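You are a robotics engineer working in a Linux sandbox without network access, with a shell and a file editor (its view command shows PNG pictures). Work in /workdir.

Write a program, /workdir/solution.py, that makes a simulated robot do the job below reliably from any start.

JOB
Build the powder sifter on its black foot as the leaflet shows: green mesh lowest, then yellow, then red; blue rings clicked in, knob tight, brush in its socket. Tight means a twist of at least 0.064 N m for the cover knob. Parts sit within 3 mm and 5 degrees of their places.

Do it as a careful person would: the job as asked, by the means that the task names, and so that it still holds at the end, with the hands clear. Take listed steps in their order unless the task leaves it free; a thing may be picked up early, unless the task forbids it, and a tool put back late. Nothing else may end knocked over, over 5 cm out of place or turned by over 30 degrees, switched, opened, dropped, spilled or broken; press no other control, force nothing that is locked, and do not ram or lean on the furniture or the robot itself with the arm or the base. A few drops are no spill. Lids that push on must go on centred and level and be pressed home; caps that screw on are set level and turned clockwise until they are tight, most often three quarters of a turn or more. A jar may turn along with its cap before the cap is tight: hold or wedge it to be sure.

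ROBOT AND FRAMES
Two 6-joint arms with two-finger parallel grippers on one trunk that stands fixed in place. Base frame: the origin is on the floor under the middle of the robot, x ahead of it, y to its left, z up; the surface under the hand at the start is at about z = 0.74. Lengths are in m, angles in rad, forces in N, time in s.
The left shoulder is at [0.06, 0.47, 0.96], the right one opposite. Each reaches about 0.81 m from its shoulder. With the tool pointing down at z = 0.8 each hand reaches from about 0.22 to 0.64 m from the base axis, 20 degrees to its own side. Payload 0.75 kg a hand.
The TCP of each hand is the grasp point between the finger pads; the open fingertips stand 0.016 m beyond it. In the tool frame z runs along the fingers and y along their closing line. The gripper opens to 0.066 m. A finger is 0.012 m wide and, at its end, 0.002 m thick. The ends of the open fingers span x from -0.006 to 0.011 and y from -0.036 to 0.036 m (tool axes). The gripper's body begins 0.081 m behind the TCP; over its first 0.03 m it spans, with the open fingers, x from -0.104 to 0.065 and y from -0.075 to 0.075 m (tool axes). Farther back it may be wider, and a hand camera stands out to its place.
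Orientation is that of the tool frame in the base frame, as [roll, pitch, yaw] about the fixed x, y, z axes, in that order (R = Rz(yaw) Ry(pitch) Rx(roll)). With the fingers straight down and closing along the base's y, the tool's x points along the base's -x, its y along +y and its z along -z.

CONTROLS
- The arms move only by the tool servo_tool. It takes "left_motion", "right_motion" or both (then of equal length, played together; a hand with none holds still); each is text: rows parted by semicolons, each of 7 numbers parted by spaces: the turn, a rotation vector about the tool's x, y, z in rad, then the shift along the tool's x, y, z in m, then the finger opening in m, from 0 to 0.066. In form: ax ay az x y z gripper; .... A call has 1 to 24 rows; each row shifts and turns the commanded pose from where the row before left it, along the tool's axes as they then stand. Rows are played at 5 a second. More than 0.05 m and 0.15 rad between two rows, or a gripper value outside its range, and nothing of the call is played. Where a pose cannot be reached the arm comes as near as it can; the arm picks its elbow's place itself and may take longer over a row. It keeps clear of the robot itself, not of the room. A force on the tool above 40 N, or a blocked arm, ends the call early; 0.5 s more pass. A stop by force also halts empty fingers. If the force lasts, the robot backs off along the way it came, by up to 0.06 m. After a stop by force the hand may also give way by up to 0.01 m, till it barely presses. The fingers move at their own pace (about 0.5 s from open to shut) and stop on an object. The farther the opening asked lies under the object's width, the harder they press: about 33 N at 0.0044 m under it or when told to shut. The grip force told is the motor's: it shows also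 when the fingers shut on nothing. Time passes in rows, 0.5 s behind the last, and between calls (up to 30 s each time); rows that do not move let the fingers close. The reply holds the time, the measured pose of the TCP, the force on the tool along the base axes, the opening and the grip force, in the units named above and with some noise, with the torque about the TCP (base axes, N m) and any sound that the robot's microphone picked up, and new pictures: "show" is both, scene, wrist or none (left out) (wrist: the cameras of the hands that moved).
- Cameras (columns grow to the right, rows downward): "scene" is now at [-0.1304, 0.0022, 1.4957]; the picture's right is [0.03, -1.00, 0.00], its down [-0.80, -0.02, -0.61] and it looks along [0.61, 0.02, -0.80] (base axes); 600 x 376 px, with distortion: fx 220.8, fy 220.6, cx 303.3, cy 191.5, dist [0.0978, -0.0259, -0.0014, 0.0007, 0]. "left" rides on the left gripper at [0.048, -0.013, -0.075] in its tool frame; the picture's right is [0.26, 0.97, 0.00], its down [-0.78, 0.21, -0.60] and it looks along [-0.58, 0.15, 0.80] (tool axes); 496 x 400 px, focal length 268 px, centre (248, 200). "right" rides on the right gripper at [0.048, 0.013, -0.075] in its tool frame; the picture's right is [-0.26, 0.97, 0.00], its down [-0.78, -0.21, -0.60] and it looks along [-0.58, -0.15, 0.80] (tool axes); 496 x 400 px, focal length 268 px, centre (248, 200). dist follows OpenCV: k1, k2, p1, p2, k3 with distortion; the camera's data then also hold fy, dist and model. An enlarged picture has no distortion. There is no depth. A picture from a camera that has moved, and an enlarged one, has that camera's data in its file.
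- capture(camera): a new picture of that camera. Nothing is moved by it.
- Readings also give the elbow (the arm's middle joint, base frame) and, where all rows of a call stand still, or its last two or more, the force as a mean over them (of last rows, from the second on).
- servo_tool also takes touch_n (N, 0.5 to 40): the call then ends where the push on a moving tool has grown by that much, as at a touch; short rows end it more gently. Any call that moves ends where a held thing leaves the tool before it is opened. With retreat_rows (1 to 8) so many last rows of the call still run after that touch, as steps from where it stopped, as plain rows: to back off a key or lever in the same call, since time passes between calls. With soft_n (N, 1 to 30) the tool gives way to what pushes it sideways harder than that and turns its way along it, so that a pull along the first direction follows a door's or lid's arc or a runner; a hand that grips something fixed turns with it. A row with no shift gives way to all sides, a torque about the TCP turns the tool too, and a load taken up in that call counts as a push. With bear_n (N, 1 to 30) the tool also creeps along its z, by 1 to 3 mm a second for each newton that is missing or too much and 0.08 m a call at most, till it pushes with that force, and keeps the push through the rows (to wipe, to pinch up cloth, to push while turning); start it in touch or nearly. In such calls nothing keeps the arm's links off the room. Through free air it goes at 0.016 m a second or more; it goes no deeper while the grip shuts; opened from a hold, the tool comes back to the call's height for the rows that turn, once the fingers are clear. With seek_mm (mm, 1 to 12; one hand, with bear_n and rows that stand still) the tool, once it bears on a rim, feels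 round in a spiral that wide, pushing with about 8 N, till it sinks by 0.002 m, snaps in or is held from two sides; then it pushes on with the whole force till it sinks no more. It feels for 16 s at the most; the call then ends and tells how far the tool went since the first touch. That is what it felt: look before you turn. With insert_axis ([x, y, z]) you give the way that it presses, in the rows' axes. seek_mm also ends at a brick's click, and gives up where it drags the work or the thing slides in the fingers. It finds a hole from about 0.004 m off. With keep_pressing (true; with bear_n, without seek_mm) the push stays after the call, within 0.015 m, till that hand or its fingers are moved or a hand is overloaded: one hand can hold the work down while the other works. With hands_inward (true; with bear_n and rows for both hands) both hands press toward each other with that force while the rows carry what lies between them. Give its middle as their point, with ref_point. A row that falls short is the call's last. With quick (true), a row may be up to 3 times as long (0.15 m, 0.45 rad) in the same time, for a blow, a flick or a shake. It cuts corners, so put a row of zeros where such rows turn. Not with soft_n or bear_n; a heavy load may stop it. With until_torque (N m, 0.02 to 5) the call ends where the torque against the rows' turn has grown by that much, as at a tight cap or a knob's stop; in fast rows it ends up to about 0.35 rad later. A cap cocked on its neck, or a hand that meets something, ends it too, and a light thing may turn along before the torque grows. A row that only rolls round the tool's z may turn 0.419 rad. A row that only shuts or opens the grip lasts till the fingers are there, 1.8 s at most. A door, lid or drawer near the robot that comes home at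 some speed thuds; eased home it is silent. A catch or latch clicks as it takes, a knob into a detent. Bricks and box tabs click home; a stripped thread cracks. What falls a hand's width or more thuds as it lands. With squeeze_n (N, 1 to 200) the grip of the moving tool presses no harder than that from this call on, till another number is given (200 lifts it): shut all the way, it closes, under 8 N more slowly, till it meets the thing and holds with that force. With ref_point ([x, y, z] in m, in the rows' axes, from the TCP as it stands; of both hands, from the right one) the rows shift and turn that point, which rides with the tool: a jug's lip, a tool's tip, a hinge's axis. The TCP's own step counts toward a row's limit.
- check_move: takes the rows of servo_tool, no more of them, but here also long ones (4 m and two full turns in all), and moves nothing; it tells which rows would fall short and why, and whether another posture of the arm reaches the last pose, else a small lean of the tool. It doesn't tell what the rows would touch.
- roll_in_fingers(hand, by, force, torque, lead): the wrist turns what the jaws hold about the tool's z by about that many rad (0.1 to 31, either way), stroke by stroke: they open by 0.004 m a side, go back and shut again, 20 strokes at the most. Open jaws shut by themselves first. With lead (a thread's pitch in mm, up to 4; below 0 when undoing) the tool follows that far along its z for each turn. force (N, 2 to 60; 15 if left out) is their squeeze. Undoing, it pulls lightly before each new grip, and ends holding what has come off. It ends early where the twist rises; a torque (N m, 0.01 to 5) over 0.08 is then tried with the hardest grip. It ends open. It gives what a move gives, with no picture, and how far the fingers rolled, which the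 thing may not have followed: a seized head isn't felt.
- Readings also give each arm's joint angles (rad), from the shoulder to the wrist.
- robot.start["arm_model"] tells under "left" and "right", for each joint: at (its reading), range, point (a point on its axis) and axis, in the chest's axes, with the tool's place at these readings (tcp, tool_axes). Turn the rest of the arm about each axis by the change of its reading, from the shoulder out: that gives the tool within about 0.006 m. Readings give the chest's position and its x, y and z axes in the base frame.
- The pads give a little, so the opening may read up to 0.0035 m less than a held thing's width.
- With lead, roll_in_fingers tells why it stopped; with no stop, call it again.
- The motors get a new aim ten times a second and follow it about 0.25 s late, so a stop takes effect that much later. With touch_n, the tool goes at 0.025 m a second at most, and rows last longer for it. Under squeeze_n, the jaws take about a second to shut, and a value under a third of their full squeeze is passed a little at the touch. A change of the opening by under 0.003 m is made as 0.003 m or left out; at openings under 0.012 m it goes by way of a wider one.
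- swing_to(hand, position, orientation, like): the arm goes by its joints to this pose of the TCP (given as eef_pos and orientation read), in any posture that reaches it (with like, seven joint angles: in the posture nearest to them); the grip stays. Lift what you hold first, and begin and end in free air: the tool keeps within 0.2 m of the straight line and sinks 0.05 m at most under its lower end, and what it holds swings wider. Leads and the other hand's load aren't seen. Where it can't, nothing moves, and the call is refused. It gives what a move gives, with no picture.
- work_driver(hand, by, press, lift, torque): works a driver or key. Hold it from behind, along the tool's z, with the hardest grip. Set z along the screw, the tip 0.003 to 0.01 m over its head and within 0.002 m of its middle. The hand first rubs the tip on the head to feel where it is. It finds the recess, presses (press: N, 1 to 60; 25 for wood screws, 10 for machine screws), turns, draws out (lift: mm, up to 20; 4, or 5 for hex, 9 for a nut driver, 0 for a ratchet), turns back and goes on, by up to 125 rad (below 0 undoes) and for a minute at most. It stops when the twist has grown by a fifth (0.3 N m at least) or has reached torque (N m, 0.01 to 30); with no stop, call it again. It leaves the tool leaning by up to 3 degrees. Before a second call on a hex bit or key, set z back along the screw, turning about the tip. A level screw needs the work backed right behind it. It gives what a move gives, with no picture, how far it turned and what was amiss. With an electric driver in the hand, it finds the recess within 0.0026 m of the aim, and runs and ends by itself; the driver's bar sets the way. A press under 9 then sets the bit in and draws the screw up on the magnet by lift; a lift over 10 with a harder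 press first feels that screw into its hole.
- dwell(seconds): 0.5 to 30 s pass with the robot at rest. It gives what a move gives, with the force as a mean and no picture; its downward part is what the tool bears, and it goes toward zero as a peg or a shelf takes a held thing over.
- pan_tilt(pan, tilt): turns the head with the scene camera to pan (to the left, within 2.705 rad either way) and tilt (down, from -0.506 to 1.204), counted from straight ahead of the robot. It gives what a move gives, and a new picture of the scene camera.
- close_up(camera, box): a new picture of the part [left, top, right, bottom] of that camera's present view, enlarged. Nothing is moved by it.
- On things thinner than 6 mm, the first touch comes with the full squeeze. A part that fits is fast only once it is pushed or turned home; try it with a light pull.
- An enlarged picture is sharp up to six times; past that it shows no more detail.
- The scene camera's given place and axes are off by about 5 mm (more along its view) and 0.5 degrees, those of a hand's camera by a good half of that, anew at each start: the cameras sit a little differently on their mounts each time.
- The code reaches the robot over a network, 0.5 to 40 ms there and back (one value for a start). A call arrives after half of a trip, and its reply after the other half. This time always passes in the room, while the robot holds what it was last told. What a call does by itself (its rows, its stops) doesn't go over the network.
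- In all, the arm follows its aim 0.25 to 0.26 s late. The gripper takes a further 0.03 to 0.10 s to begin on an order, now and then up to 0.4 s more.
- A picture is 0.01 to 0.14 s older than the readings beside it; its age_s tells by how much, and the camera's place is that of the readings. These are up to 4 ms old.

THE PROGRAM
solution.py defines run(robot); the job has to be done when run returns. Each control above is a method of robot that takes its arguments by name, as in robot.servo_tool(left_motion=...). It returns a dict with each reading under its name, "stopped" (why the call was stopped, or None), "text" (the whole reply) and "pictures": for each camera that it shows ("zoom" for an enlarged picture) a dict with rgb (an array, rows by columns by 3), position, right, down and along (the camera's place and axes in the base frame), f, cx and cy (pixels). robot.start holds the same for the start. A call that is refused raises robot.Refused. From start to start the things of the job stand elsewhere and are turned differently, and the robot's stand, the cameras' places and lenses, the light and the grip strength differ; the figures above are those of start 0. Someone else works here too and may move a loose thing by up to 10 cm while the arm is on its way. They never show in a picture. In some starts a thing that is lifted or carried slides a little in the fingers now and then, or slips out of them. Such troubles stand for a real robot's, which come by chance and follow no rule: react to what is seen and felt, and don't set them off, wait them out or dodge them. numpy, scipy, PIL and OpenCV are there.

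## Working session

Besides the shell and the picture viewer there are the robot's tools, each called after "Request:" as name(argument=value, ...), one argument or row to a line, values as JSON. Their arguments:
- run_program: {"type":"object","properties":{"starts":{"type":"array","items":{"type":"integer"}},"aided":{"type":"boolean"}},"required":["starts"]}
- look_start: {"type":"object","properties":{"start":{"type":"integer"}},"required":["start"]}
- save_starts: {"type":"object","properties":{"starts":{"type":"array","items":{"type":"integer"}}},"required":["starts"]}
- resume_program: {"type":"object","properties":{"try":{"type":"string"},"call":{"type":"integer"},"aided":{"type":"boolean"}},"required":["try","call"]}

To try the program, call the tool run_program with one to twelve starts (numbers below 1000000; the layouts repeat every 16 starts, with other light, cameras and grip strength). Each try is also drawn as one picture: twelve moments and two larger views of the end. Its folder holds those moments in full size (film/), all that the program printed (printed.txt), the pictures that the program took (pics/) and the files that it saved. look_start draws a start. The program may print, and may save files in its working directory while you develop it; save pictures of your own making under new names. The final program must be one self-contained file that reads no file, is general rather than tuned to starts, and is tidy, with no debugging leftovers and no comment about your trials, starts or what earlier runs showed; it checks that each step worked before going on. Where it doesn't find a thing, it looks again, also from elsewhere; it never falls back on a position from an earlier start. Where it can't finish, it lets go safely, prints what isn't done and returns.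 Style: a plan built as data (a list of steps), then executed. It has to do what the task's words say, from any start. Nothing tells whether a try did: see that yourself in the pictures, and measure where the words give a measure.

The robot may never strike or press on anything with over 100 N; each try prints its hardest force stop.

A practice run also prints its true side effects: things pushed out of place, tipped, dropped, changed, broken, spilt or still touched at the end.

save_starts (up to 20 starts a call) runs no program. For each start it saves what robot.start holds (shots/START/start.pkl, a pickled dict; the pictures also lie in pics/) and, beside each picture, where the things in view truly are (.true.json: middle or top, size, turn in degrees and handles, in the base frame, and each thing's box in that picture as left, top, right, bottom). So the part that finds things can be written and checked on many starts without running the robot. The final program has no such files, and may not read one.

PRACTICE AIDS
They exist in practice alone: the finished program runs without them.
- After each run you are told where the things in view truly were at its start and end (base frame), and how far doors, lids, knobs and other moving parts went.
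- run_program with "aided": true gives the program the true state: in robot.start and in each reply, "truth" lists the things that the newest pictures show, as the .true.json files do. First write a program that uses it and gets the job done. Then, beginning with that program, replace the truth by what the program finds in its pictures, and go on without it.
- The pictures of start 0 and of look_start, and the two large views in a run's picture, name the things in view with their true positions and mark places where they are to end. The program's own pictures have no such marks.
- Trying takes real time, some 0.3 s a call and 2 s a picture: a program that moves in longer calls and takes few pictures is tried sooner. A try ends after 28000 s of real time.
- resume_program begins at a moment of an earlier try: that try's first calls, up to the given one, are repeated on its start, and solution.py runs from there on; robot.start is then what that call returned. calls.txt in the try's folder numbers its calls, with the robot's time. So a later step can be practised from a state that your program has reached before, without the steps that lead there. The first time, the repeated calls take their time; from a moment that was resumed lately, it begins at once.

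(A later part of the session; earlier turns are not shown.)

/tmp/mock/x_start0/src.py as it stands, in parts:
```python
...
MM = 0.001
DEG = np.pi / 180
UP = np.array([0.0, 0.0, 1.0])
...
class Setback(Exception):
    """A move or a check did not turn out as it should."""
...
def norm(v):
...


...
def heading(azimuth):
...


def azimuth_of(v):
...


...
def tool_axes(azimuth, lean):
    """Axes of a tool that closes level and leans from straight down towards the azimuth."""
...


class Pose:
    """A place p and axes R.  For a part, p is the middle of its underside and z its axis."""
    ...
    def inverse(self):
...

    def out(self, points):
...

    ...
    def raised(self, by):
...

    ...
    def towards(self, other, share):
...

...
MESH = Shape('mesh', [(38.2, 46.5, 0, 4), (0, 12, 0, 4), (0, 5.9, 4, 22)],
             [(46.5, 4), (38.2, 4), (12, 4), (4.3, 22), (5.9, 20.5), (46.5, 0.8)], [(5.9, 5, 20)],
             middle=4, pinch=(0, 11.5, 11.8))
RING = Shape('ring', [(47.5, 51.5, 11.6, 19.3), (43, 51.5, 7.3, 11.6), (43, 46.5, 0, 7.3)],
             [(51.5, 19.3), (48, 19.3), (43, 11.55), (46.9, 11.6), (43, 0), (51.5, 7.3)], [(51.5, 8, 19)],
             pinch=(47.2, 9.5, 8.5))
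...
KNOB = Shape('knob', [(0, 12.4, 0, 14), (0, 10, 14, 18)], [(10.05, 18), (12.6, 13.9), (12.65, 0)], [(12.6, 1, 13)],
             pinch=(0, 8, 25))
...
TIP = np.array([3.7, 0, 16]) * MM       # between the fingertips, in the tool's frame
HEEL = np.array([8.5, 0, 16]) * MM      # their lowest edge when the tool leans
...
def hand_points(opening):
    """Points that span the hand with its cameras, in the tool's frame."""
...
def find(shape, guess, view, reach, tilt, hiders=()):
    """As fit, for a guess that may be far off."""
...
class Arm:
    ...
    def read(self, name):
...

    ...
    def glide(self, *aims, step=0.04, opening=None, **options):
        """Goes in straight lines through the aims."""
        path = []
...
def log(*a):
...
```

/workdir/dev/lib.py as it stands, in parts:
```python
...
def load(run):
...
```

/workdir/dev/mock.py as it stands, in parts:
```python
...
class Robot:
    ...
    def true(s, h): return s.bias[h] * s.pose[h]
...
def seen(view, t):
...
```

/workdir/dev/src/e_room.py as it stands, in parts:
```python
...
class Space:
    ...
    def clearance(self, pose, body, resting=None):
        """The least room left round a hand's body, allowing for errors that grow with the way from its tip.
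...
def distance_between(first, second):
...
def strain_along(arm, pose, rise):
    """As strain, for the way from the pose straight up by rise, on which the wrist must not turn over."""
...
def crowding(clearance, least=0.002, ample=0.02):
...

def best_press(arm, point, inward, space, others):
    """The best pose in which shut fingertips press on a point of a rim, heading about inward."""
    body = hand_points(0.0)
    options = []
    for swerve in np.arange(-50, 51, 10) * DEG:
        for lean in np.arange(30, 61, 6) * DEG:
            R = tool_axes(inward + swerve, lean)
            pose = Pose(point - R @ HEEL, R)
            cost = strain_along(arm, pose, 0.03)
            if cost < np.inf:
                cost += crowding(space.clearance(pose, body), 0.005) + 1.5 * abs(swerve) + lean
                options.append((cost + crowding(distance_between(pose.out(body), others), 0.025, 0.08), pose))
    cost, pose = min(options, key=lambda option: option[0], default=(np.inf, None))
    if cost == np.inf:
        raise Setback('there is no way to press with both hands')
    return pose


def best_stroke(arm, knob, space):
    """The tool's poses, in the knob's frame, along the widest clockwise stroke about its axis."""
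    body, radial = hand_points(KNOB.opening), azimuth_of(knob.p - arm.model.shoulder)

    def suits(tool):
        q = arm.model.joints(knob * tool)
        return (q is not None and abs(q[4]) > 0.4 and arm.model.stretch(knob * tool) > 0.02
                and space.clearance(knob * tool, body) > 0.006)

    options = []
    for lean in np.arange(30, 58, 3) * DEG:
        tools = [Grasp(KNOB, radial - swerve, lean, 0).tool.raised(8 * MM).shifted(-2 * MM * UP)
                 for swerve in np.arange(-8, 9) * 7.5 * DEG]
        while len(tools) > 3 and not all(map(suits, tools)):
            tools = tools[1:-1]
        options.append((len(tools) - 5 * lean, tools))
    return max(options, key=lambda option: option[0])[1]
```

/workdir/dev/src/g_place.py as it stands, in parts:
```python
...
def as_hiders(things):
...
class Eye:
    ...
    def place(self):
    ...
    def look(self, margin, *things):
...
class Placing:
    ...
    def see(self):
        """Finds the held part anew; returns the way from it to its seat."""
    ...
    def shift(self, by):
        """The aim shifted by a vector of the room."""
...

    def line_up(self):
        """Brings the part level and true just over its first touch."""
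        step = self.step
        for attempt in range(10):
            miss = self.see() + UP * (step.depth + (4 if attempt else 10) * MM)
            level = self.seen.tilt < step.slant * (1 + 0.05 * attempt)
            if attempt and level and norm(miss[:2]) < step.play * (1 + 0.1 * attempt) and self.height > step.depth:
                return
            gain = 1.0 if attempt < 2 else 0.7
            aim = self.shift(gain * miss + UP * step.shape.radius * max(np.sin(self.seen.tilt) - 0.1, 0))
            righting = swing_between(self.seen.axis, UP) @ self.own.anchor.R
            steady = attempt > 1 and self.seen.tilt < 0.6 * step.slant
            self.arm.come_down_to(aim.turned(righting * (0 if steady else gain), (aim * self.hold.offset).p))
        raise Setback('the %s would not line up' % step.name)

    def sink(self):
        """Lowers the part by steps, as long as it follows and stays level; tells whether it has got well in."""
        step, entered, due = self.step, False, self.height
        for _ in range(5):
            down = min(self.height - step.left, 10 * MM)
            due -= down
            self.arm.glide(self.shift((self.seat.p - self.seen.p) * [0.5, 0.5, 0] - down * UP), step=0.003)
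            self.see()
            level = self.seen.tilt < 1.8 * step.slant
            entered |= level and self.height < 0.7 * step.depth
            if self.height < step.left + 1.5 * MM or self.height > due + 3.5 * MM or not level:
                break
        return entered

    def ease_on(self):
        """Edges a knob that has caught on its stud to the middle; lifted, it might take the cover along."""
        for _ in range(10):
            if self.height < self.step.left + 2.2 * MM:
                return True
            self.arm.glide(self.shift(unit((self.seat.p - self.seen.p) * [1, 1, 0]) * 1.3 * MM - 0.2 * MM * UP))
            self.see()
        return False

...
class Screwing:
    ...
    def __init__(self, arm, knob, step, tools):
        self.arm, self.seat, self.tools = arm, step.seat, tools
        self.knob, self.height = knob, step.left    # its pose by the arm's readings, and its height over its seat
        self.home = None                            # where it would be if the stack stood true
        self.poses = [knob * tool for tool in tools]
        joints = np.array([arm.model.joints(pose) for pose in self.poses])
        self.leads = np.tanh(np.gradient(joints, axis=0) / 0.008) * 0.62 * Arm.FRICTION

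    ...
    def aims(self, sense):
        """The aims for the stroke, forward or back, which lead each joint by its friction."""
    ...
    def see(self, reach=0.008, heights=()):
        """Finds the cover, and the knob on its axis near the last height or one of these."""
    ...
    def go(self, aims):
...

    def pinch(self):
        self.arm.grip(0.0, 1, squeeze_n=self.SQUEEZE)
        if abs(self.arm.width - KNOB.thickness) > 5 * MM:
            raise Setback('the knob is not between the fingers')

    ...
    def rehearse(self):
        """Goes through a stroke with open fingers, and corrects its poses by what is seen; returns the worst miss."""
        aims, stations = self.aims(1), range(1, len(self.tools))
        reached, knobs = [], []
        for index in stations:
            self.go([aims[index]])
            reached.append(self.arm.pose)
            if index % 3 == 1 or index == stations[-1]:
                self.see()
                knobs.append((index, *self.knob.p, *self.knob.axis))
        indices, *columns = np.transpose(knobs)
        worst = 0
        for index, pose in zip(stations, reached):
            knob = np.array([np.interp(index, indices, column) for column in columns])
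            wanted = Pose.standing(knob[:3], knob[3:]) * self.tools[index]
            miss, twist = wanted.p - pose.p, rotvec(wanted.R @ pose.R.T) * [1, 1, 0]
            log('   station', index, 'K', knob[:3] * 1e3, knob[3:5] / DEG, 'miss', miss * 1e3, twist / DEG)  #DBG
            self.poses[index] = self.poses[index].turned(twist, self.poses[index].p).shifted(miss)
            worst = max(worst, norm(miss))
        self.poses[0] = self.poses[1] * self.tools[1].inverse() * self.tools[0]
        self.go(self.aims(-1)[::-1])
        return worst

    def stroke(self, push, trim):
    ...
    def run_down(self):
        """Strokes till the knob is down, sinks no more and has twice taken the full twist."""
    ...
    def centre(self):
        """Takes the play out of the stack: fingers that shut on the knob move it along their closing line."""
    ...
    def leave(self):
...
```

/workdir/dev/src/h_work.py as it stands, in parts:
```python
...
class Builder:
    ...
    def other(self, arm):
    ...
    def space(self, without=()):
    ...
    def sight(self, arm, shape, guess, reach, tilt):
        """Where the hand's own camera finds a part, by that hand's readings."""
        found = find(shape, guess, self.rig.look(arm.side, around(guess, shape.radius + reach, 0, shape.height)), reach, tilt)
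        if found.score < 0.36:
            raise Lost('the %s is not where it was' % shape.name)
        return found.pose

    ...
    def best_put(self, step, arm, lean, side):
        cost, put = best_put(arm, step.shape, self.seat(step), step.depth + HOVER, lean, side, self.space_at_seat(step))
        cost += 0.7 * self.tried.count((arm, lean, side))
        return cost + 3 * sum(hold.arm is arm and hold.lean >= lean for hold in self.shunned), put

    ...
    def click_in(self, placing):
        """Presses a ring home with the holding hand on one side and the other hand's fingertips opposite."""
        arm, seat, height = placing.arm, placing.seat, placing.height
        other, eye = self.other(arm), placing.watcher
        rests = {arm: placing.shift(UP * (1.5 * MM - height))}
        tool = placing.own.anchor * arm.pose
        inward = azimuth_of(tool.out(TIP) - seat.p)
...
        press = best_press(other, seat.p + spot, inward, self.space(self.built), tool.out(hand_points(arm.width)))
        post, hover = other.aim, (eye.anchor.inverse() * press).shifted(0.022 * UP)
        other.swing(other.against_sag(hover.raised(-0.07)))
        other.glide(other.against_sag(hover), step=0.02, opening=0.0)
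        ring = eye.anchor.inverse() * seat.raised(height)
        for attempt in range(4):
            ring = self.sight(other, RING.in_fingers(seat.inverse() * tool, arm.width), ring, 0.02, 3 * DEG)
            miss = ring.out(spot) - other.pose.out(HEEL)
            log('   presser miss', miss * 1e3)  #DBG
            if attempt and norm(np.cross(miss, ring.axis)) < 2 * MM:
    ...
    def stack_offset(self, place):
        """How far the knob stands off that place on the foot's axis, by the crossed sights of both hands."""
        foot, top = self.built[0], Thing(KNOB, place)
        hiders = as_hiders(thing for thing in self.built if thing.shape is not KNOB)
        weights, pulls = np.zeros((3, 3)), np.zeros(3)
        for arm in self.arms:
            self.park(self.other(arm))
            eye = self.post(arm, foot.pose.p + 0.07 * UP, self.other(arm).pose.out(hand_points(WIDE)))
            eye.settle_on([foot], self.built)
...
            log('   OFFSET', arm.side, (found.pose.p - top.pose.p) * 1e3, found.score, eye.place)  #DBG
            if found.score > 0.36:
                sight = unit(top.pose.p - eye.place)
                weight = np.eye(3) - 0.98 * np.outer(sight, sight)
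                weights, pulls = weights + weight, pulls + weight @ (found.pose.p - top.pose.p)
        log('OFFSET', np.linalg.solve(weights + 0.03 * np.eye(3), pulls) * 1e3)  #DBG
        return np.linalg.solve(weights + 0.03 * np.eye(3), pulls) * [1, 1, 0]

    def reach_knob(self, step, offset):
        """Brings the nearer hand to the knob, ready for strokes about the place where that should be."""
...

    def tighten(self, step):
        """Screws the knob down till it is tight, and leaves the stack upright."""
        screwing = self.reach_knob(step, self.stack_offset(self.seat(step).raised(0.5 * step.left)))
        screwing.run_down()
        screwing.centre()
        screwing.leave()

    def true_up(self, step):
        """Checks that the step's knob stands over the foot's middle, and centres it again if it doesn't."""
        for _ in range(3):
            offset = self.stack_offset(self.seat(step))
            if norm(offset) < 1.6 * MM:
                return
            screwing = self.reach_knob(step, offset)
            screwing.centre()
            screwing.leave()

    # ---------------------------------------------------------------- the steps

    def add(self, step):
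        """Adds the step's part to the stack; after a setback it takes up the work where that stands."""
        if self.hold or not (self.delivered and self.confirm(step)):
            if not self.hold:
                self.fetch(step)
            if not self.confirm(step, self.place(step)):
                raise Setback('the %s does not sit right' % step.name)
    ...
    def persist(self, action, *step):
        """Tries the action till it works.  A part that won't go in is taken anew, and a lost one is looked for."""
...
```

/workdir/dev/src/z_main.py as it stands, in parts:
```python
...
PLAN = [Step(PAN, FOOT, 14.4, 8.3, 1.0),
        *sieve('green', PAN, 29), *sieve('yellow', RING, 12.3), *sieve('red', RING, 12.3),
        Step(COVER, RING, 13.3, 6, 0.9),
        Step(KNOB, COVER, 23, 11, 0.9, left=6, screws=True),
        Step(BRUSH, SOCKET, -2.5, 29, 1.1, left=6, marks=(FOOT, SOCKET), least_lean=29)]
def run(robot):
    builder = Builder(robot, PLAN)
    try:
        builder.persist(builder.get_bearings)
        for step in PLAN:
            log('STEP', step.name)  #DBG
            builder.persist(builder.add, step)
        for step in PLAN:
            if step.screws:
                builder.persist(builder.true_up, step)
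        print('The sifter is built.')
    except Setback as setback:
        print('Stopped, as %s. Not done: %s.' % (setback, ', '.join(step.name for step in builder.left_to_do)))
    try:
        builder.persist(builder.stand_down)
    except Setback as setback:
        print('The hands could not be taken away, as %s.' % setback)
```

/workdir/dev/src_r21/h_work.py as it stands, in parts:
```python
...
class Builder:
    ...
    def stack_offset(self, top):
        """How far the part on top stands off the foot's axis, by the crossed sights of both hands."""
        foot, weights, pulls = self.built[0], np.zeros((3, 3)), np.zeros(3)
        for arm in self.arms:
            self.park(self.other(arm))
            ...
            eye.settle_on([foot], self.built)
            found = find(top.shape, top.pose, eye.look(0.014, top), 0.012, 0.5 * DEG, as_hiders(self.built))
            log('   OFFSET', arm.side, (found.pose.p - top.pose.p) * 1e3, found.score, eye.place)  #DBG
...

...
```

```bash
cd /workdir/dev; L() { grep -v -e 'fit#' -e ' option ' ../runs/$1/log.txt | awk -v a=$2 -v b=$3 '{n=substr($1,2)+0} n>=a && n<=b' | cut -c1-170; }; L 022_start312 440 620 | grep -e SETB -e plan -e STEP -e aside -e choice -e 'press ' -e gap | cut -c1-150 | tail -62; python - <<'E'
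import pickle,numpy as np
R=pickle.load(open('/workdir/runs/022_start312/rec.pkl','rb'))
for a in R['arm']:
    if a['call'] in (523,543): print(a['side'],a['pose'][0],a['pose'][1].round(2),a['q'])
E
```

```text
[442 533s]    gap [ -8.0453  13.8764 -52.6836] tilt [-3.604   4.4619] [-11.7 -10.   -3.1] w 10.4
[444 536s]    gap [  1.9237  -3.6393 -25.7349] tilt [ 0.0762 -0.1126] [-5.4 -3.6  2.3] w 10.4
[446 540s]    gap [  1.4813  -0.873  -15.1402] tilt [-0.1381 -0.0254] [-7.3 -5.9  0.2] w 10.4
[448 543s]    gap [  0.0749   0.0801 -16.8705] tilt [-0.0726 -0.0158] [-1.7 -1.3  2.4] w 10.4
[450 545s]    gap [  0.6155  -1.4245 -10.1972] tilt [ 0.0285 -0.1409] [-0.1  0.1  4.2] w 10.4
[452 546s]    gap [-0.0303  0.0232  0.6323] tilt [ 0.136 -0.003] [ 0.5 -0.3  2.8] w 10.4
[456 551s] STEP ring
[456 551s] choice 4.232477588314757
[456 551s] plan right lean 46 [ 0.6375 -0.2691  0.7361] True
[480 581s]    gap [ -9.0213   6.9584 -53.1812] tilt [-2.824   4.4292] [-10.9 -10.4  -1.1] w 6.7
[482 584s]    gap [  2.4611  -5.6363 -20.9746] tilt [ 0.0805 -0.4621] [-1.4 -1.6  3.3] w 6.4
[484 588s]    gap [  1.0478  -1.9125 -10.8343] tilt [ 0.0505 -0.0671] [-6.7 -5.3  1.1] w 6.4
[486 591s]    gap [  0.0217  -0.5288 -13.4541] tilt [ 0.107  -0.2127] [0.7 0.  3.1] w 6.4
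[488 593s]    gap [-0.4314 -2.9727 -6.8855] tilt [-0.3145 -0.5891] [-2.7 -1.9  4.9] w 6.4
[490 594s]    gap [-0.6505 -4.1291 -6.8214] tilt [-0.5205 -0.9701] [3.9 2.7 7.6] w 6.4
[492 596s]    gap [ -0.0636  -1.9105 -12.4958] tilt [ 0.3522 -0.2571] [-1.2 -0.4 -5. ] w 6.4
[494 599s]    gap [ -2.0647   0.4637 -41.1166] tilt [-1.5967 -1.248 ] [-0.2 -0.8  2.2] w 6.4
[496 603s]    gap [ 2.2246 -3.5449 -9.1504] tilt [ 0.0798 -0.092 ] [-6.4 -5.6  0.1] w 6.4
[498 606s]    gap [ -0.0939   0.3321 -11.7755] tilt [ 0.131  -0.1133] [2.7 1.1 2.5] w 6.4
[500 608s]    gap [ 0.3029 -2.0545 -6.0251] tilt [-0.0592 -0.4922] [0.3 0.1 4.9] w 6.4
[502 609s]    gap [ -0.1613  -1.1378 -15.1507] tilt [ 0.3179 -0.0425] [ 1.6  0.6 -6. ] w 6.4
[504 613s]    gap [ -0.9863  -0.5857 -43.3913] tilt [-1.4456 -1.4092] [-0.3 -1.   3.2] w 6.4
[506 616s]    gap [  1.3033  -3.5901 -10.5457] tilt [ 0.0732 -0.2902] [-4.3 -3.9  1.2] w 6.4
[508 620s]    gap [ -0.7958  -0.5263 -13.9535] tilt [-0.1106 -0.2587] [ 0.6 -0.2  3.6] w 6.4
[510 621s]    gap [ 0.0572 -3.6244 -7.0814] tilt [-0.336  -0.7436] [2.  1.2 5.9] w 6.4
[512 622s]    gap [-0.2637 -5.7439 -6.8763] tilt [-0.8569 -1.2936] [6.2 4.6 8.8] w 6.4
[514 624s]    gap [ 0.6883 -1.7598 -9.8443] tilt [ 0.2234 -0.2777] [ 0.5  0.6 -6.6] w 6.4
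[516 628s]    gap [ -3.0495   1.193  -43.9394] tilt [-1.9122 -1.3837] [1.8 1.3 4.2] w 6.4
[518 631s]    gap [  2.6673  -3.0561 -12.3858] tilt [ 0.1153 -0.0916] [ 1.3 -0.1  3.6] w 6.4
[520 635s]    gap [ 0.6086 -0.6928 -9.5075] tilt [0.4994 0.053 ] [-6.1 -5.3  0.8] w 6.4
[522 636s]    gap [-0.2618 -1.5443 -4.9714] tilt [ 0.5059 -0.0126] [-2.  -2.   2.8] w 6.4
[524 637s]    gap [-1.109   0.5409 -1.3387] tilt [0.2859 0.2488] [2.5 1.4 3.5] w 6.4
[524 637s] SETBACK there is no way to press with both hands
[532 644s]    gap [ -5.7323   8.1605 -48.4318] tilt [-1.6807  3.4018] [-12.8  -9.8  -2.6] w 6.4
[534 647s]    gap [  2.8623  -5.3096 -22.4095] tilt [-0.1684 -0.5412] [-2.7 -2.9  1.5] w 6.4
[536 651s]    gap [  2.1082  -1.7754 -10.0452] tilt [ 0.0648 -0.1054] [2.6 1.1 3.3] w 6.4
[538 654s]    gap [  0.684   -0.9491 -11.5999] tilt [-0.0649 -0.0297] [-1.6 -1.8  2. ] w 6.4
[540 658s]    gap [ 0.7037 -0.1134 -8.9991] tilt [ 0.2664 -0.1023] [-7.5 -6.6  0.3] w 6.4
[542 659s]    gap [-0.0357 -1.4125 -5.8811] tilt [ 0.1557 -0.2886] [0.1 1.1 4.5] w 6.4
[544 660s]    gap [-0.2132 -1.6226 -3.5297] tilt [-0.0358 -0.4357] [1.3 1.  5. ] w 6.4
[544 660s] SETBACK there is no way to press with both hands
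[549 672s]    aside [ 1.8348  0.2846 -5.7761] [ 1.5  2.6 -0.7]
[551 674s] choice 4.1228745070242905
[551 674s] plan left lean 46 [0.3927 0.0532 0.752 ] True
[575 703s]    gap [  0.6146  -1.484  -46.9274] tilt [-2.0264 -0.3918] [-12.   11.1  -1.7] w 7.8
[577 707s]    gap [  0.1564  -0.6708 -18.09  ] tilt [-0.1205 -0.2292] [-7.6  8.1 -0.9] w 7.8
[579 708s]    gap [ -0.1879   1.103  -13.3172] tilt [-0.3221  0.1377] [ 1.  -0.6  3.1] w 7.8
[581 710s]    gap [  0.755    1.1999 -16.2597] tilt [-0.0962 -0.1657] [ 5.5 -3.9 -3.8] w 7.8
[583 714s]    gap [ -2.6217   1.8304 -44.3792] tilt [-1.5902  1.5737] [-1.1  0.3  2.2] w 7.8
[585 717s]    gap [  2.1113  -0.2192 -10.6051] tilt [-0.0932 -0.1068] [-3.8  3.6  1.9] w 7.8
[587 720s]    gap [ -0.0151   0.1355 -13.9905] tilt [-0.2528  0.2416] [-3.   2.4  0.5] w 7.8
[589 722s]    gap [ 0.2196  0.7034 -3.7574] tilt [-0.0941  0.2275] [ 1.3 -0.8  2.9] w 7.8
[598 735s]    press 4 ('left', array([605.4,  42.3, 928.3]), array([ 1.7, -0.7,  7. ])) ('right', array([575.4, -69.9, 957.4]), array([-0.3, -0.6,  8.
[599 736s]    press 7 ('left', array([605.2,  42.4, 928.1]), array([ 9.5, -8.6, 11.7])) ('right', array([575.5, -69. , 956.3]), array([5. , 3.9, 9.4])
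[600 738s]    press 9 ('left', array([604. ,  42.6, 927.7]), array([ 1.6, -0.9, 10.2])) ('right', array([575.1, -68.9, 955.2]), array([ 1.7,  3.2, 10.
[608 749s] STEP sweeper
[608 749s] choice 5.185894278110557
[608 749s] plan left lean 22 [0.5258 0.1513 0.7513] False
right [0.5522 0.0097 0.9402] [[-0.46 -0.78  0.43]
 [-0.5   0.63  0.6 ]
 [-0.74  0.06 -0.67]] [ 0.726  0.754  1.03   0.311  0.559 -0.339]
right [0.5527 0.0103 0.942 ] [[-0.45 -0.77  0.44]
 [-0.49  0.63  0.6 ]
 [-0.75  0.05 -0.66]] [ 0.728  0.75   1.035  0.298  0.545 -0.325]
```

```bash
cd /workdir/dev; cp -r src src_r22; python - <<'E'
def load(f):
    global s,p; p='src/'+f; s=open(p).read()
def save(): open(p,'w').write(s)
def rep(a,b,n=1):
    global s
    assert s.count(a)==n,(s.count(a),a); s=s.replace(a,b)
def between(a,b,new):
    global s
    i=s.index(a); j=s.index(b,i); s=s[:i]+new+s[j:]
load('g_place.py')
rep('''    def line_up(self):
        """Brings the part level and true just over its first touch."""
''','''    def line_up(self, lead):
        """Brings the part level just over its first touch, and off the middle by the lead alone."""
''')
rep("miss = self.see() + UP * (step.depth","miss = self.see() + lead + UP * (step.depth")
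between('    def sink(self):','    def ease_on(self):','''    def sink(self, lead):
        """Lowers the part by steps while it follows.  Returns None if it gets well in, else the way off its catch."""
        step, due, entered, ways = self.step, self.height, False, [self.seat.p - self.seen.p + lead]
        for _ in range(5):
            down = min(self.height - step.left, 10 * MM)
            due -= down
            self.arm.glide(self.shift(0.5 * ways[-1] * [1, 1, 0] - down * UP), step=0.003)
            ways.append(self.see())
            rim = self.height + step.shape.radius * np.sin(self.seen.tilt)
            entered |= rim < step.depth - max(0.25 * step.depth, 1.6 * MM)
            if self.height < step.left + 1.5 * MM or self.height > due + 3.5 * MM or self.seen.tilt > 2.5 * step.slant:
                break
        return None if entered else (ways[1] + 0.01 * self.seen.axis) * [1, 1, 0]

''')
rep('''        step = self.step
        for _ in range(4):
            self.line_up()
            if self.sink() or (step.screws and self.ease_on()):
                return
''','''        step, lead = self.step, np.zeros(3)
        for _ in range(4):
            self.line_up(lead)
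            way = self.sink(lead)
            if way is None or (step.screws and self.ease_on()):
                return
            lead = np.clip(lead + 0.6 * way, -2 * MM, 2 * MM)
''')
rep('''        self.poses = [knob * tool for tool in tools]
''','''        self.trail = None                           # the aim in the tool's frame, at the stroke's beginning
        self.poses = [knob * tool for tool in tools]
''')
rep('''    def pinch(self):''','''    def go_back(self):
        """Returns to the stroke's beginning.  The true aim creeps with each call; how the hand trails it doesn't."""
        arm = self.arm
        self.go(self.aims(-1)[::-1])
        self.trail = self.trail or arm.pose.inverse() * arm.aim
        log('   creep', ((arm.pose * self.trail).p - arm.aim.p) * 1e3)  #DBG
        arm.aim = arm.aim.towards(arm.pose * self.trail, 0.6)

    def pinch(self):''')
rep('''        self.go(self.aims(-1)[::-1])
        return worst''','''        self.trail = None
        self.go_back()
        return worst''')
rep('''        self.go(self.aims(-1)[::-1])
        return twist''','''        self.go_back()
        return twist''')
rep('''                break
            self.go(self.aims(-1)[::-1])
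''','''                break
            self.go_back()
''')
save()

load('e_room.py')
rep('.tool.raised(8 * MM).shifted','.tool.raised(5 * MM).shifted')
between('def best_press(','def best_stroke(','''def best_press(arm, ring, holder, space):
    """The cost and the pose of the best way for shut fingertips to press on a ring, opposite the holding tool."""
    body, others = hand_points(0.0), holder.out(hand_points(RING.thickness))
    inward = azimuth_of(holder.out(TIP) - ring.p)
    options = [(np.inf, None)]
    for swerve in np.arange(-50, 51, 10) * DEG:
        for lean in np.arange(30, 61, 6) * DEG:
            R = tool_axes(inward + swerve, lean)
            pose = Pose(ring.p + RING.height * UP - 48 * MM * heading(inward) - R @ HEEL, R)
            cost = strain_along(arm, pose, 0.03)
            if cost < np.inf:
                cost += crowding(space.clearance(pose, body), 0.005) + 1.5 * abs(swerve) + lean
                options.append((cost + crowding(distance_between(pose.out(body), others), 0.025, 0.08), pose))
    return min(options, key=lambda option: option[0])


''')
save()

load('h_work.py')
rep('''        inward = azimuth_of(tool.out(TIP) - seat.p)
        spot = RING.height * UP - 48 * MM * heading(inward)
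        press = best_press(other, seat.p + spot, inward, self.space(self.built), tool.out(hand_points(arm.width)))
''','''        cost, press = best_press(other, seat, tool, self.space(self.built))
        if cost == np.inf:
            raise Setback('there is no way to press with both hands')
        spot = press.out(HEEL) - seat.p
''')
rep('''        cost += 0.7 * self.tried''','''        if put and step.clicks:
            seat = self.seat(step)
            cost += max(best_press(self.other(arm), seat, seat * put.tool, self.space(self.built))[0] - 3, 0)
        cost += 0.7 * self.tried''')
rep("if found.score < 0.36:\n            raise Lost","if found.score < (0.36 if shape.small or shape is MESH else 0.28):\n            raise Lost")
rep("found = find(top.shape, top.pose, eye.look(0.014, top), 0.012, 0.5 * DEG, hiders)","found = find(KNOB, place, eye.look(0.014, top), 0.009, 0.5 * DEG, hiders)")
rep("            if found.score > 0.36:\n                sight","            if found.score > 0.36 and norm(found.pose.p - place.p) < 0.012:\n                sight")
rep('''        hiders = as_hiders(thing for thing in self.built if thing.shape is not KNOB)
''','')
rep("0.5 * DEG, hiders)","0.5 * DEG, as_hiders(self.built))")
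between('    def tighten(self, step):','    # ---------------------------------------------------------------- the steps','''    def tighten(self, step):
        """Screws the knob down till it is tight, and centres it till the stack is seen to stand true."""
        offset = self.stack_offset(self.seat(step).raised(0.5 * step.left))
        for attempt in range(4):
            screwing = self.reach_knob(step, offset)
            if not attempt:
                screwing.run_down()
            screwing.centre()
            screwing.leave()
            offset = self.stack_offset(self.seat(step))
            if norm(offset) < 1.5 * MM:
                break

''')
save()
load('z_main.py')
rep('''        for step in PLAN:
            if step.screws:
                builder.persist(builder.true_up, step)
''','')
save()
E
grep -n 'topmost\|\.top\b' src/h_work.py | head; ./mockall.sh 1 0 2>&1 | cut -c1-170
```

```text
26:    def topmost(self, shape):
30:        return self.topmost(step.base).pose.raised(step.seat)
33:        return [self.topmost(shape) for shape in step.marks]
318:        placing = Placing(step, self.topmost(step.base), self.marks(step), self.built, hold, watcher, own)
start 0 seed 1 sim 1107 s real 13 s stack 16 setbacks 0 bad rows 0
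start 1 seed 1 sim 1084 s real 9 s stack 16 setbacks 0 bad rows 0
start 2 seed 1 sim 1132 s real 10 s stack 16 setbacks 0 bad rows 0
start 3 seed 1 sim 1053 s real 9 s stack 16 setbacks 0 bad rows 0
start 4 seed 1 sim 1032 s real 8 s stack 16 setbacks 0 bad rows 0
start 5 seed 1 sim 1133 s real 12 s stack 16 setbacks 0 bad rows 0
start 6 seed 1 sim 1026 s real 10 s stack 16 setbacks 0 bad rows 0
start 7 seed 1 sim 1056 s real 9 s stack 16 setbacks 0 bad rows 0
start 8 seed 1 sim 1234 s real 10 s stack 16 setbacks 0 bad rows 0
start 9 seed 1 sim 1162 s real 12 s stack 16 setbacks 0 bad rows 0
start 10 seed 1 sim 1012 s real 9 s stack 16 setbacks 0 bad rows 0
start 11 seed 1 sim 1104 s real 10 s stack 16 setbacks 0 bad rows 0
start 12 seed 1 sim 1152 s real 12 s stack 16 setbacks 0 bad rows 0
start 13 seed 1 sim 1079 s real 9 s stack 16 setbacks 0 bad rows 0
start 14 seed 1 sim 1069 s real 8 s stack 16 setbacks 0 bad rows 0
start 15 seed 1 sim 1043 s real 9 s stack 16 setbacks 0 bad rows 0
0 R36 R0 R12 R0 R12 R30 R12 R0 R12 L22* R12 R12 R12 L22* R12 L22* R12 R12 L41
1 L36 R30 R30 R30 R30 L41 R36 R36 L41 L41 R36 R36 L41 L46 R41 L36
2 L36 R30 R30 R30 R30 L41 R36 R36 L41 L41 R36 R36 L22* R36 L46 R41 L36
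3 L36 R30 R30 R30 R30 L41 R36 R36 L41 L41 R36 R36 L41 L46 R41 L36
4 L36 R30 R30 R30 R30 L41 R36 R36 L41 L41 R36 R36 L41 L46 R41 L36
5 R46 R12 R22 R12 R22 R46 R22 R12 L22* R22 L22* R22 R22 R22 L22* R22 L30* R22 R22 L46
6 L30 R22 R22 R22 R22 L30 R30 R30 L30 L30 R30 R30 L36 L36 R30 L36
7 L36 R30 R30 R30 R30 L41 R36 R36 L41 L41 R36 R36 L46 L46 R41 L36
8 L46 R46 R41 R41 R41 L46 R46 R46 L46 L22* R46 R46 R46 L22* R46 L22* R46 R46 L36
9 L46 R22 R22 R22 R22 L46 R30 R22 L46 L22* R30 R30 R30 L22* R30 L22* R30 R30 L41
10 L30 L30 L30 R41 L30 L30 R46 R46 L30 L30 R46 R46 R46 L41 R46 L36
11 R12 R12 R22 R12 R22 R36 R22 R12 R22 L22* R22 R22 R22 L22* R22 R41 R22 L46
12 L46 R22 R22 R22 R22 L46 R30 R22 R30 L22* R30 R30 R30 L22* R30 L36* R30 R30 L41
13 L36 R30 R30 R30 R30 L41 R36 R36 L41 L41 R36 R36 L41 L46 R41 L36
14 L30 L30 L30 R41 L30 L30 R46 R46 L30 L30 R46 R46 R46 L46 R46 L36
15 R30 R30 R30 R30 R30 L41 R36 R36 L41 L41 R36 R36 L41 L46 R41 L36
```

```bash
cd /workdir/dev; wc -l src/*.py; cat mockall.sh; cat build.py; ls /workdir/runs | tail -5
```

```text
   136 src/a_head.py
   104 src/b_parts.py
   266 src/c_vision.py
   276 src/d_arm.py
   258 src/e_room.py
   109 src/f_survey.py
   356 src/g_place.py
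   486 src/h_work.py
    57 src/z_main.py
  2048 total
#!/bin/bash
# mockall.sh SEED RATE
(for s in 0 1 2 3 4 5 6 7; do python mock.py $s $1 $2; done) > /tmp/m1.txt 2>&1 & (for s in 8 9 10 11 12 13 14 15; do python mock.py $s $1 $2; done) > /tmp/m2.txt 2>&1; wait; cat /tmp/m1.txt /tmp/m2.txt | grep -v 'is built'
for s in $(seq 0 15); do echo $s $(grep -e ' plan ' /tmp/mock/x_start$s/log.txt | awk '{printf "%s%s%s ", toupper(substr($4,1,1)), $6, ($NF=="True"?"":"*")}'); done
"""build.py final | dev [experiment.py] | lib"""
import sys,glob
def text(mode,extra=None):
    s=''.join(open(f).read() for f in sorted(glob.glob('/workdir/dev/src/*.py')))
    if mode=='final':
        return ''.join(l for l in s.splitlines(True) if '#DBG' not in l).rstrip()+'\n'
    s+=open('/workdir/dev/dbg.py').read()
    if extra: s+=open(extra).read()
    if mode=='dev': s+='\nrun = spied(run)\n'
    return s
if __name__=='__main__':
    open('/workdir/solution.py','w').write(text(*sys.argv[1:]))
022_start307
022_start312
022_start313
022_start314
022_start320
```

```bash
cd /workdir/dev; cat src/a_head.py src/b_parts.py src/z_main.py
```

```text
"""Builds the powder sifter on its foot, part by part, as the leaflet shows.

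Every part is a solid of revolution, so its pose is found by fitting its rims
to the edges in a picture.  One hand carries a part while the camera of the
other watches it against the stack.  Lengths are in m and angles in rad, but
for the part drawings, which are in mm.
"""
import copy
from collections import Counter
from functools import cached_property
from itertools import cycle, product

import cv2
import numpy as np
from scipy.spatial import ConvexHull
from scipy.spatial.distance import cdist
from scipy.spatial.transform import Rotation

MM = 0.001
DEG = np.pi / 180
UP = np.array([0.0, 0.0, 1.0])
BOARD = 0.752           # height of the board that the parts lie on
TABLE = 0.740
LEAFLET = (0.16, 0.32)  # how far behind the foot's middle the leaflet stands, and how far to the sides at most
WIDE = 0.066            # widest opening of the fingers
ATTEMPTS = 8            # at each step
OTHER = {'left': 'right', 'right': 'left'}


class Setback(Exception):
    """A move or a check did not turn out as it should."""


class Refusal(Setback):
    """The robot refused a call, and has not moved."""


class Lost(Setback):
    """A part is not where it was thought to be."""


# ---------------------------------------------------------------- geometry

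def norm(v):
    return float(np.linalg.norm(v))


def unit(v):
    v = np.asarray(v, float)
    return v / (np.linalg.norm(v, axis=-1, keepdims=True) + 1e-12)


def turn(rotvec):
    return Rotation.from_rotvec(np.asarray(rotvec, float)).as_matrix()


def rotvec(matrix):
    return Rotation.from_matrix(matrix).as_rotvec()


def swing_between(a, b):
    """The shortest turn that takes the direction a to b, as a rotation vector."""
    c = np.cross(a, b)
    return unit(c) * np.arctan2(norm(c), np.dot(a, b))


def heading(azimuth):
    return np.array([np.cos(azimuth), np.sin(azimuth), 0.0])


def azimuth_of(v):
    return float(np.arctan2(v[1], v[0]))


def wrap(angle):
    return (angle + np.pi) % (2 * np.pi) - np.pi


def about(axis, angle):
    c, s = np.cos(angle), np.sin(angle)
    i, j = (axis + 1) % 3, (axis + 2) % 3
    m = np.eye(3)
    m[i, i], m[i, j], m[j, i], m[j, j] = c, -s, s, c
    return m


def tool_axes(azimuth, lean):
    """Axes of a tool that closes level and leans from straight down towards the azimuth."""
    return about(2, azimuth) @ about(1, -lean) @ np.diag([-1.0, 1.0, -1.0])


class Pose:
    """A place p and axes R.  For a part, p is the middle of its underside and z its axis."""

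    def __init__(self, p, R=None):
        self.p = np.array(p, float)
        self.R = np.eye(3) if R is None else np.array(R, float)

    @classmethod
    def standing(cls, p, axis):
        return cls(p, turn(swing_between(UP, unit(axis))))

    @property
    def axis(self):
        return self.R[:, 2]

    @property
    def tilt(self):
        return float(np.arccos(np.clip(self.R[2, 2], -1, 1)))

    def __mul__(self, other):
        return Pose(self.out(other.p), self.R @ other.R)

    def inverse(self):
        return Pose(-self.p @ self.R, self.R.T)

    def out(self, points):
        return np.asarray(points) @ self.R.T + self.p

    def into(self, points):
        return (np.asarray(points) - self.p) @ self.R

    def shifted(self, by):
        return Pose(self.p + by, self.R)

    def raised(self, by):
        return self.shifted(self.axis * by)

    def turned(self, by, centre):
        m = turn(by)
        return Pose(centre + m @ (self.p - centre), m @ self.R)

    def towards(self, other, share):
        return Pose(self.p + share * (other.p - self.p),
                    self.R @ turn(share * rotvec(self.R.T @ other.R)))

# ------------------------------------------------------------------- parts

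class Shape:
    """The drawing of a round part, in mm above its underside.

    tubes (inner radius, outer radius, low, high) are its bulk, rims (radius, height) the circles
    that show as edges, and walls (radius, low, high) the cylinders whose sides show.  pinch tells
    how it is taken: the radius of the pinched wall (0 for a pin or hub), the height of the
    fingertips and the thickness between them.  spokes (radius, height) bound what else stands out.
    """

    def __init__(self, name, tubes, rims=(), walls=(), middle=None, pinch=(0, 0, 0), spokes=(), lines=()):
        self.name = name
        self.tubes = np.reshape(tubes, (-1, 4)) * MM
        self.rims = np.reshape(rims, (-1, 2)) * MM
        self.walls = np.reshape(walls, (-1, 3)) * MM
        self.lines = np.reshape(lines, (-1, 2, 3)) * MM
        self.bulk = np.vstack([self.tubes[:, [1, 3]], np.reshape(spokes, (-1, 2)) * MM])
        self.radius, self.height = self.tubes[:, [1, 3]].max(0, initial=0)
        self.middle = self.height if middle is None else middle * MM
        self.pinch_radius, self.pinch_height, self.thickness = np.array(pinch) * MM
        self.opening = self.thickness + 22 * MM
        self.small = bool(self.radius < 30 * MM)
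        self.hulls = []

    def in_fingers(self, tool, opening):
        """This shape with the fingers of a tool at that pose in its frame, which hide some of it."""
        both = copy.copy(self)
        for side in (-1, 1):
            corners = np.vstack([finger_edges(opening, side, back) for back in (0, 40, 72)])
            both.hulls = both.hulls + [ConvexHull(tool.out(corners)).equations - [0, 0, 0, 0.8 * MM]]
        return both


FOOT = Shape('foot', [(0, 61.5, 0, 12), (51, 58, 12, 21)],
             [(58, 22.3), (52.7, 22.7), (50.8, 20.4), (62, 11.7), (61.3, 0), (58.1, 14.4)], [(62, 1, 11)])
SOCKET = Shape('socket', [(7.5, 12.6, 0, 26)],
               [(12.25, 26.5), (9.4, 26.6), (7.4, 24.4), (12.6, 0), (12.65, 26)], [(12.6, 1, 25)])
PAN = Shape('pan', [(48, 50, 2, 36), (0, 48, 0, 3)], [(50, 36), (47.95, 36), (50, 2)], [(50, 3, 35)],
            pinch=(49, 24, 2))
FRAME = Shape('frame', [(47.5, 50, 25, 37), (43, 50, 7, 25), (43, 46.5, 0, 7)],
              [(50, 37), (47.75, 37), (43, 25), (47, 25), (43, 0), (50, 7)], [(50, 8, 36)], pinch=(46.5, 19.5, 7))
MESH = Shape('mesh', [(38.2, 46.5, 0, 4), (0, 12, 0, 4), (0, 5.9, 4, 22)],
             [(46.5, 4), (38.2, 4), (12, 4), (4.3, 22), (5.9, 20.5), (46.5, 0.8)], [(5.9, 5, 20)],
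             middle=4, pinch=(0, 11.5, 11.8))
RING = Shape('ring', [(47.5, 51.5, 11.6, 19.3), (43, 51.5, 7.3, 11.6), (43, 46.5, 0, 7.3)],
             [(51.5, 19.3), (48, 19.3), (43, 11.55), (46.9, 11.6), (43, 0), (51.5, 7.3)], [(51.5, 8, 19)],
             pinch=(47.2, 9.5, 8.5))
SWEEPER = Shape('sweeper', [(6.6, 11, 0, 14)], [(11, 13.6), (7.6, 14), (6.6, 12.9), (10.9, -0.2)], [(11, 5, 13)],
                pinch=(0, 9, 22), spokes=[(37, 5)])
COVER = Shape('cover', [(0, 51, 6, 10), (0, 20, 10, 12), (43, 46.5, 0, 6), (0, 8, 10, 23), (0, 3, 23, 34)],
              [(51, 10), (51, 6), (8, 13), (8, 23), (2, 34)], [(8, 14, 22), (2.9, 24, 33)],
              middle=10, pinch=(0, 18, 16))
KNOB = Shape('knob', [(0, 12.4, 0, 14), (0, 10, 14, 18)], [(10.05, 18), (12.6, 13.9), (12.65, 0)], [(12.6, 1, 13)],
             pinch=(0, 8, 25))
BRUSH = Shape('brush', [(0, 6.5, 1, 70), (0, 7.5, 70, 88), (0, 8, 88, 119)],
              [(7.5, 70.3), (7.5, 88), (8.5, 119), (5, 0)], [(6.6, 26, 68), (7.6, 72, 86)],
              middle=70, pinch=(0, 50, 13), spokes=[(14, 25), (12, 119)])

SOCKET_ON_FOOT = np.array([-86, 0, 17]) * MM
NOTHING = Shape('nothing', [])
HERE = Pose(np.zeros(3))
TIP = np.array([3.7, 0, 16]) * MM       # between the fingertips, in the tool's frame
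HEEL = np.array([8.5, 0, 16]) * MM      # their lowest edge when the tool leans


def finger_edges(opening, side, back):
    """Points on the four long edges of a finger, that many mm behind its tip, in the tool's frame."""
    across = np.array([(-1.1, -0.1), (8.5, -0.1), (8.6, 2.05), (-1.1, 2.0)])
    slopes = np.array([(-0.357, 0.097), (0.207, 0.097), (0.207, 0.422), (-0.357, 0.3)])
    x, y = (across + back * slopes).T
    return np.column_stack([x, side * (y + opening / MM / 2), np.full(4, 16.0 - back)]) * MM


def fingertips(opening):
    """The edges by which the fingertips show to their own camera."""
    lines = []
    for side in (-1, 1):
        tip, near, far = (finger_edges(opening, side, back) for back in (0, 20, 30))
        lines += [(tip[0], far[0]), (tip[0], tip[1]), (tip[2], near[2])]
    return Shape('fingertips', [], middle=16, lines=np.array(lines) / MM)


def hand_points(opening):
    """Points that span the hand with its cameras, in the tool's frame."""
    points = [finger_edges(opening, side, back) for side in (-1, 1) for back in (0, 10, 22, 36, 52, 70)]
    for box in ([(-35, 35), (-75, 75), (-111, -81)], [(35, 65), (-28, 28), (-105, -68)],
                [(-104, -50), (-25, 25), (-150, -84)], [(-40, 40), (-40, 40), (-220, -130)]):
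        ticks = [np.linspace(low, high, int((high - low) / 30) + 2) for low, high in box]
        points.append(np.stack(np.meshgrid(*ticks), -1).reshape(-1, 3) * MM)
    return np.vstack(points)


class Grasp:
    """A tool's pose in the frame of a part.  A wall is pinched on that side of the tool's heading."""

    def __init__(self, shape, azimuth, lean, side):
        self.azimuth, self.lean, self.side = azimuth, lean, side
        R = tool_axes(azimuth, lean)
        ahead, aside = 2 * MM * np.tan(lean), 0.0
        if shape.pinch_radius:
            ahead = 0.35 * (shape.height - shape.pinch_height + 3 * MM) * np.tan(lean + 12 * DEG)
            aside = side * np.sqrt(shape.pinch_radius ** 2 - ahead ** 2)
        self.tool = Pose(ahead * heading(azimuth) + aside * R[:, 1] + shape.pinch_height * UP - R @ TIP, R)


# -------------------------------------------------------------------- plan

class Step:
    """One part to add, with lengths in mm.

    seat is the height of its underside over that of its base, depth the way from first touch down
    to the seat, play how far off the middle it may be lowered, and left the way left as it is let go.
    The cameras take their bearings from the marks, which are the base if none are named.
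    """

    def __init__(self, shape, base, seat, depth, play, left=1.5, colour=None, marks=(), clicks=False, screws=False,
                 least_lean=0):
        self.shape, self.base, self.colour, self.marks = shape, base, colour, marks or (base,)
        self.seat, self.depth, self.play, self.left = seat * MM, depth * MM, play * MM, left * MM
        self.clicks, self.screws = clicks, screws
        self.slant = (2.5 if shape.small else 1.3) * DEG
        self.grips = list(product(LEANS[LEANS >= least_lean * DEG], (-1, 1) if shape.pinch_radius else (0,)))
        self.kind = (shape, colour)
        self.name = ' '.join(filter(None, (colour, shape.name)))

    def sits(self, pose, seat):
        """Whether a part seen at the pose is in its seat; one that screws on need only be on its thread."""
        x, y, z = pose.p - seat.p
        highest = (8 if self.screws else 3.5 if self.shape.small else 2.5) * MM
        return np.hypot(x, y) < 6 * MM and -4 * MM < z < highest and pose.tilt < 1.8 * self.slant


def sieve(colour, base, seat):
    return [Step(FRAME, base, seat, 7, 0.9),
            Step(MESH, FRAME, 25, 12, 0.7, colour=colour),
            Step(RING, FRAME, 29.7, 7.3, 0.8, left=2.5, clicks=True),
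            Step(SWEEPER, MESH, 4, 18, 1.2, left=7, marks=(RING,))]


PLAN = [Step(PAN, FOOT, 14.4, 8.3, 1.0),
        *sieve('green', PAN, 29), *sieve('yellow', RING, 12.3), *sieve('red', RING, 12.3),
        Step(COVER, RING, 13.3, 6, 0.9),
        Step(KNOB, COVER, 23, 11, 0.9, left=6, screws=True),
        Step(BRUSH, SOCKET, -2.5, 29, 1.1, left=6, marks=(FOOT, SOCKET), least_lean=29)]


def run(robot):
    builder = Builder(robot, PLAN)
    try:
        builder.persist(builder.get_bearings)
        for step in PLAN:
            log('STEP', step.name)  #DBG
            builder.persist(builder.add, step)
        print('The sifter is built.')
    except Setback as setback:
        print('Stopped, as %s. Not done: %s.' % (setback, ', '.join(step.name for step in builder.left_to_do)))
    try:
        builder.persist(builder.stand_down)
    except Setback as setback:
        print('The hands could not be taken away, as %s.' % setback)
```

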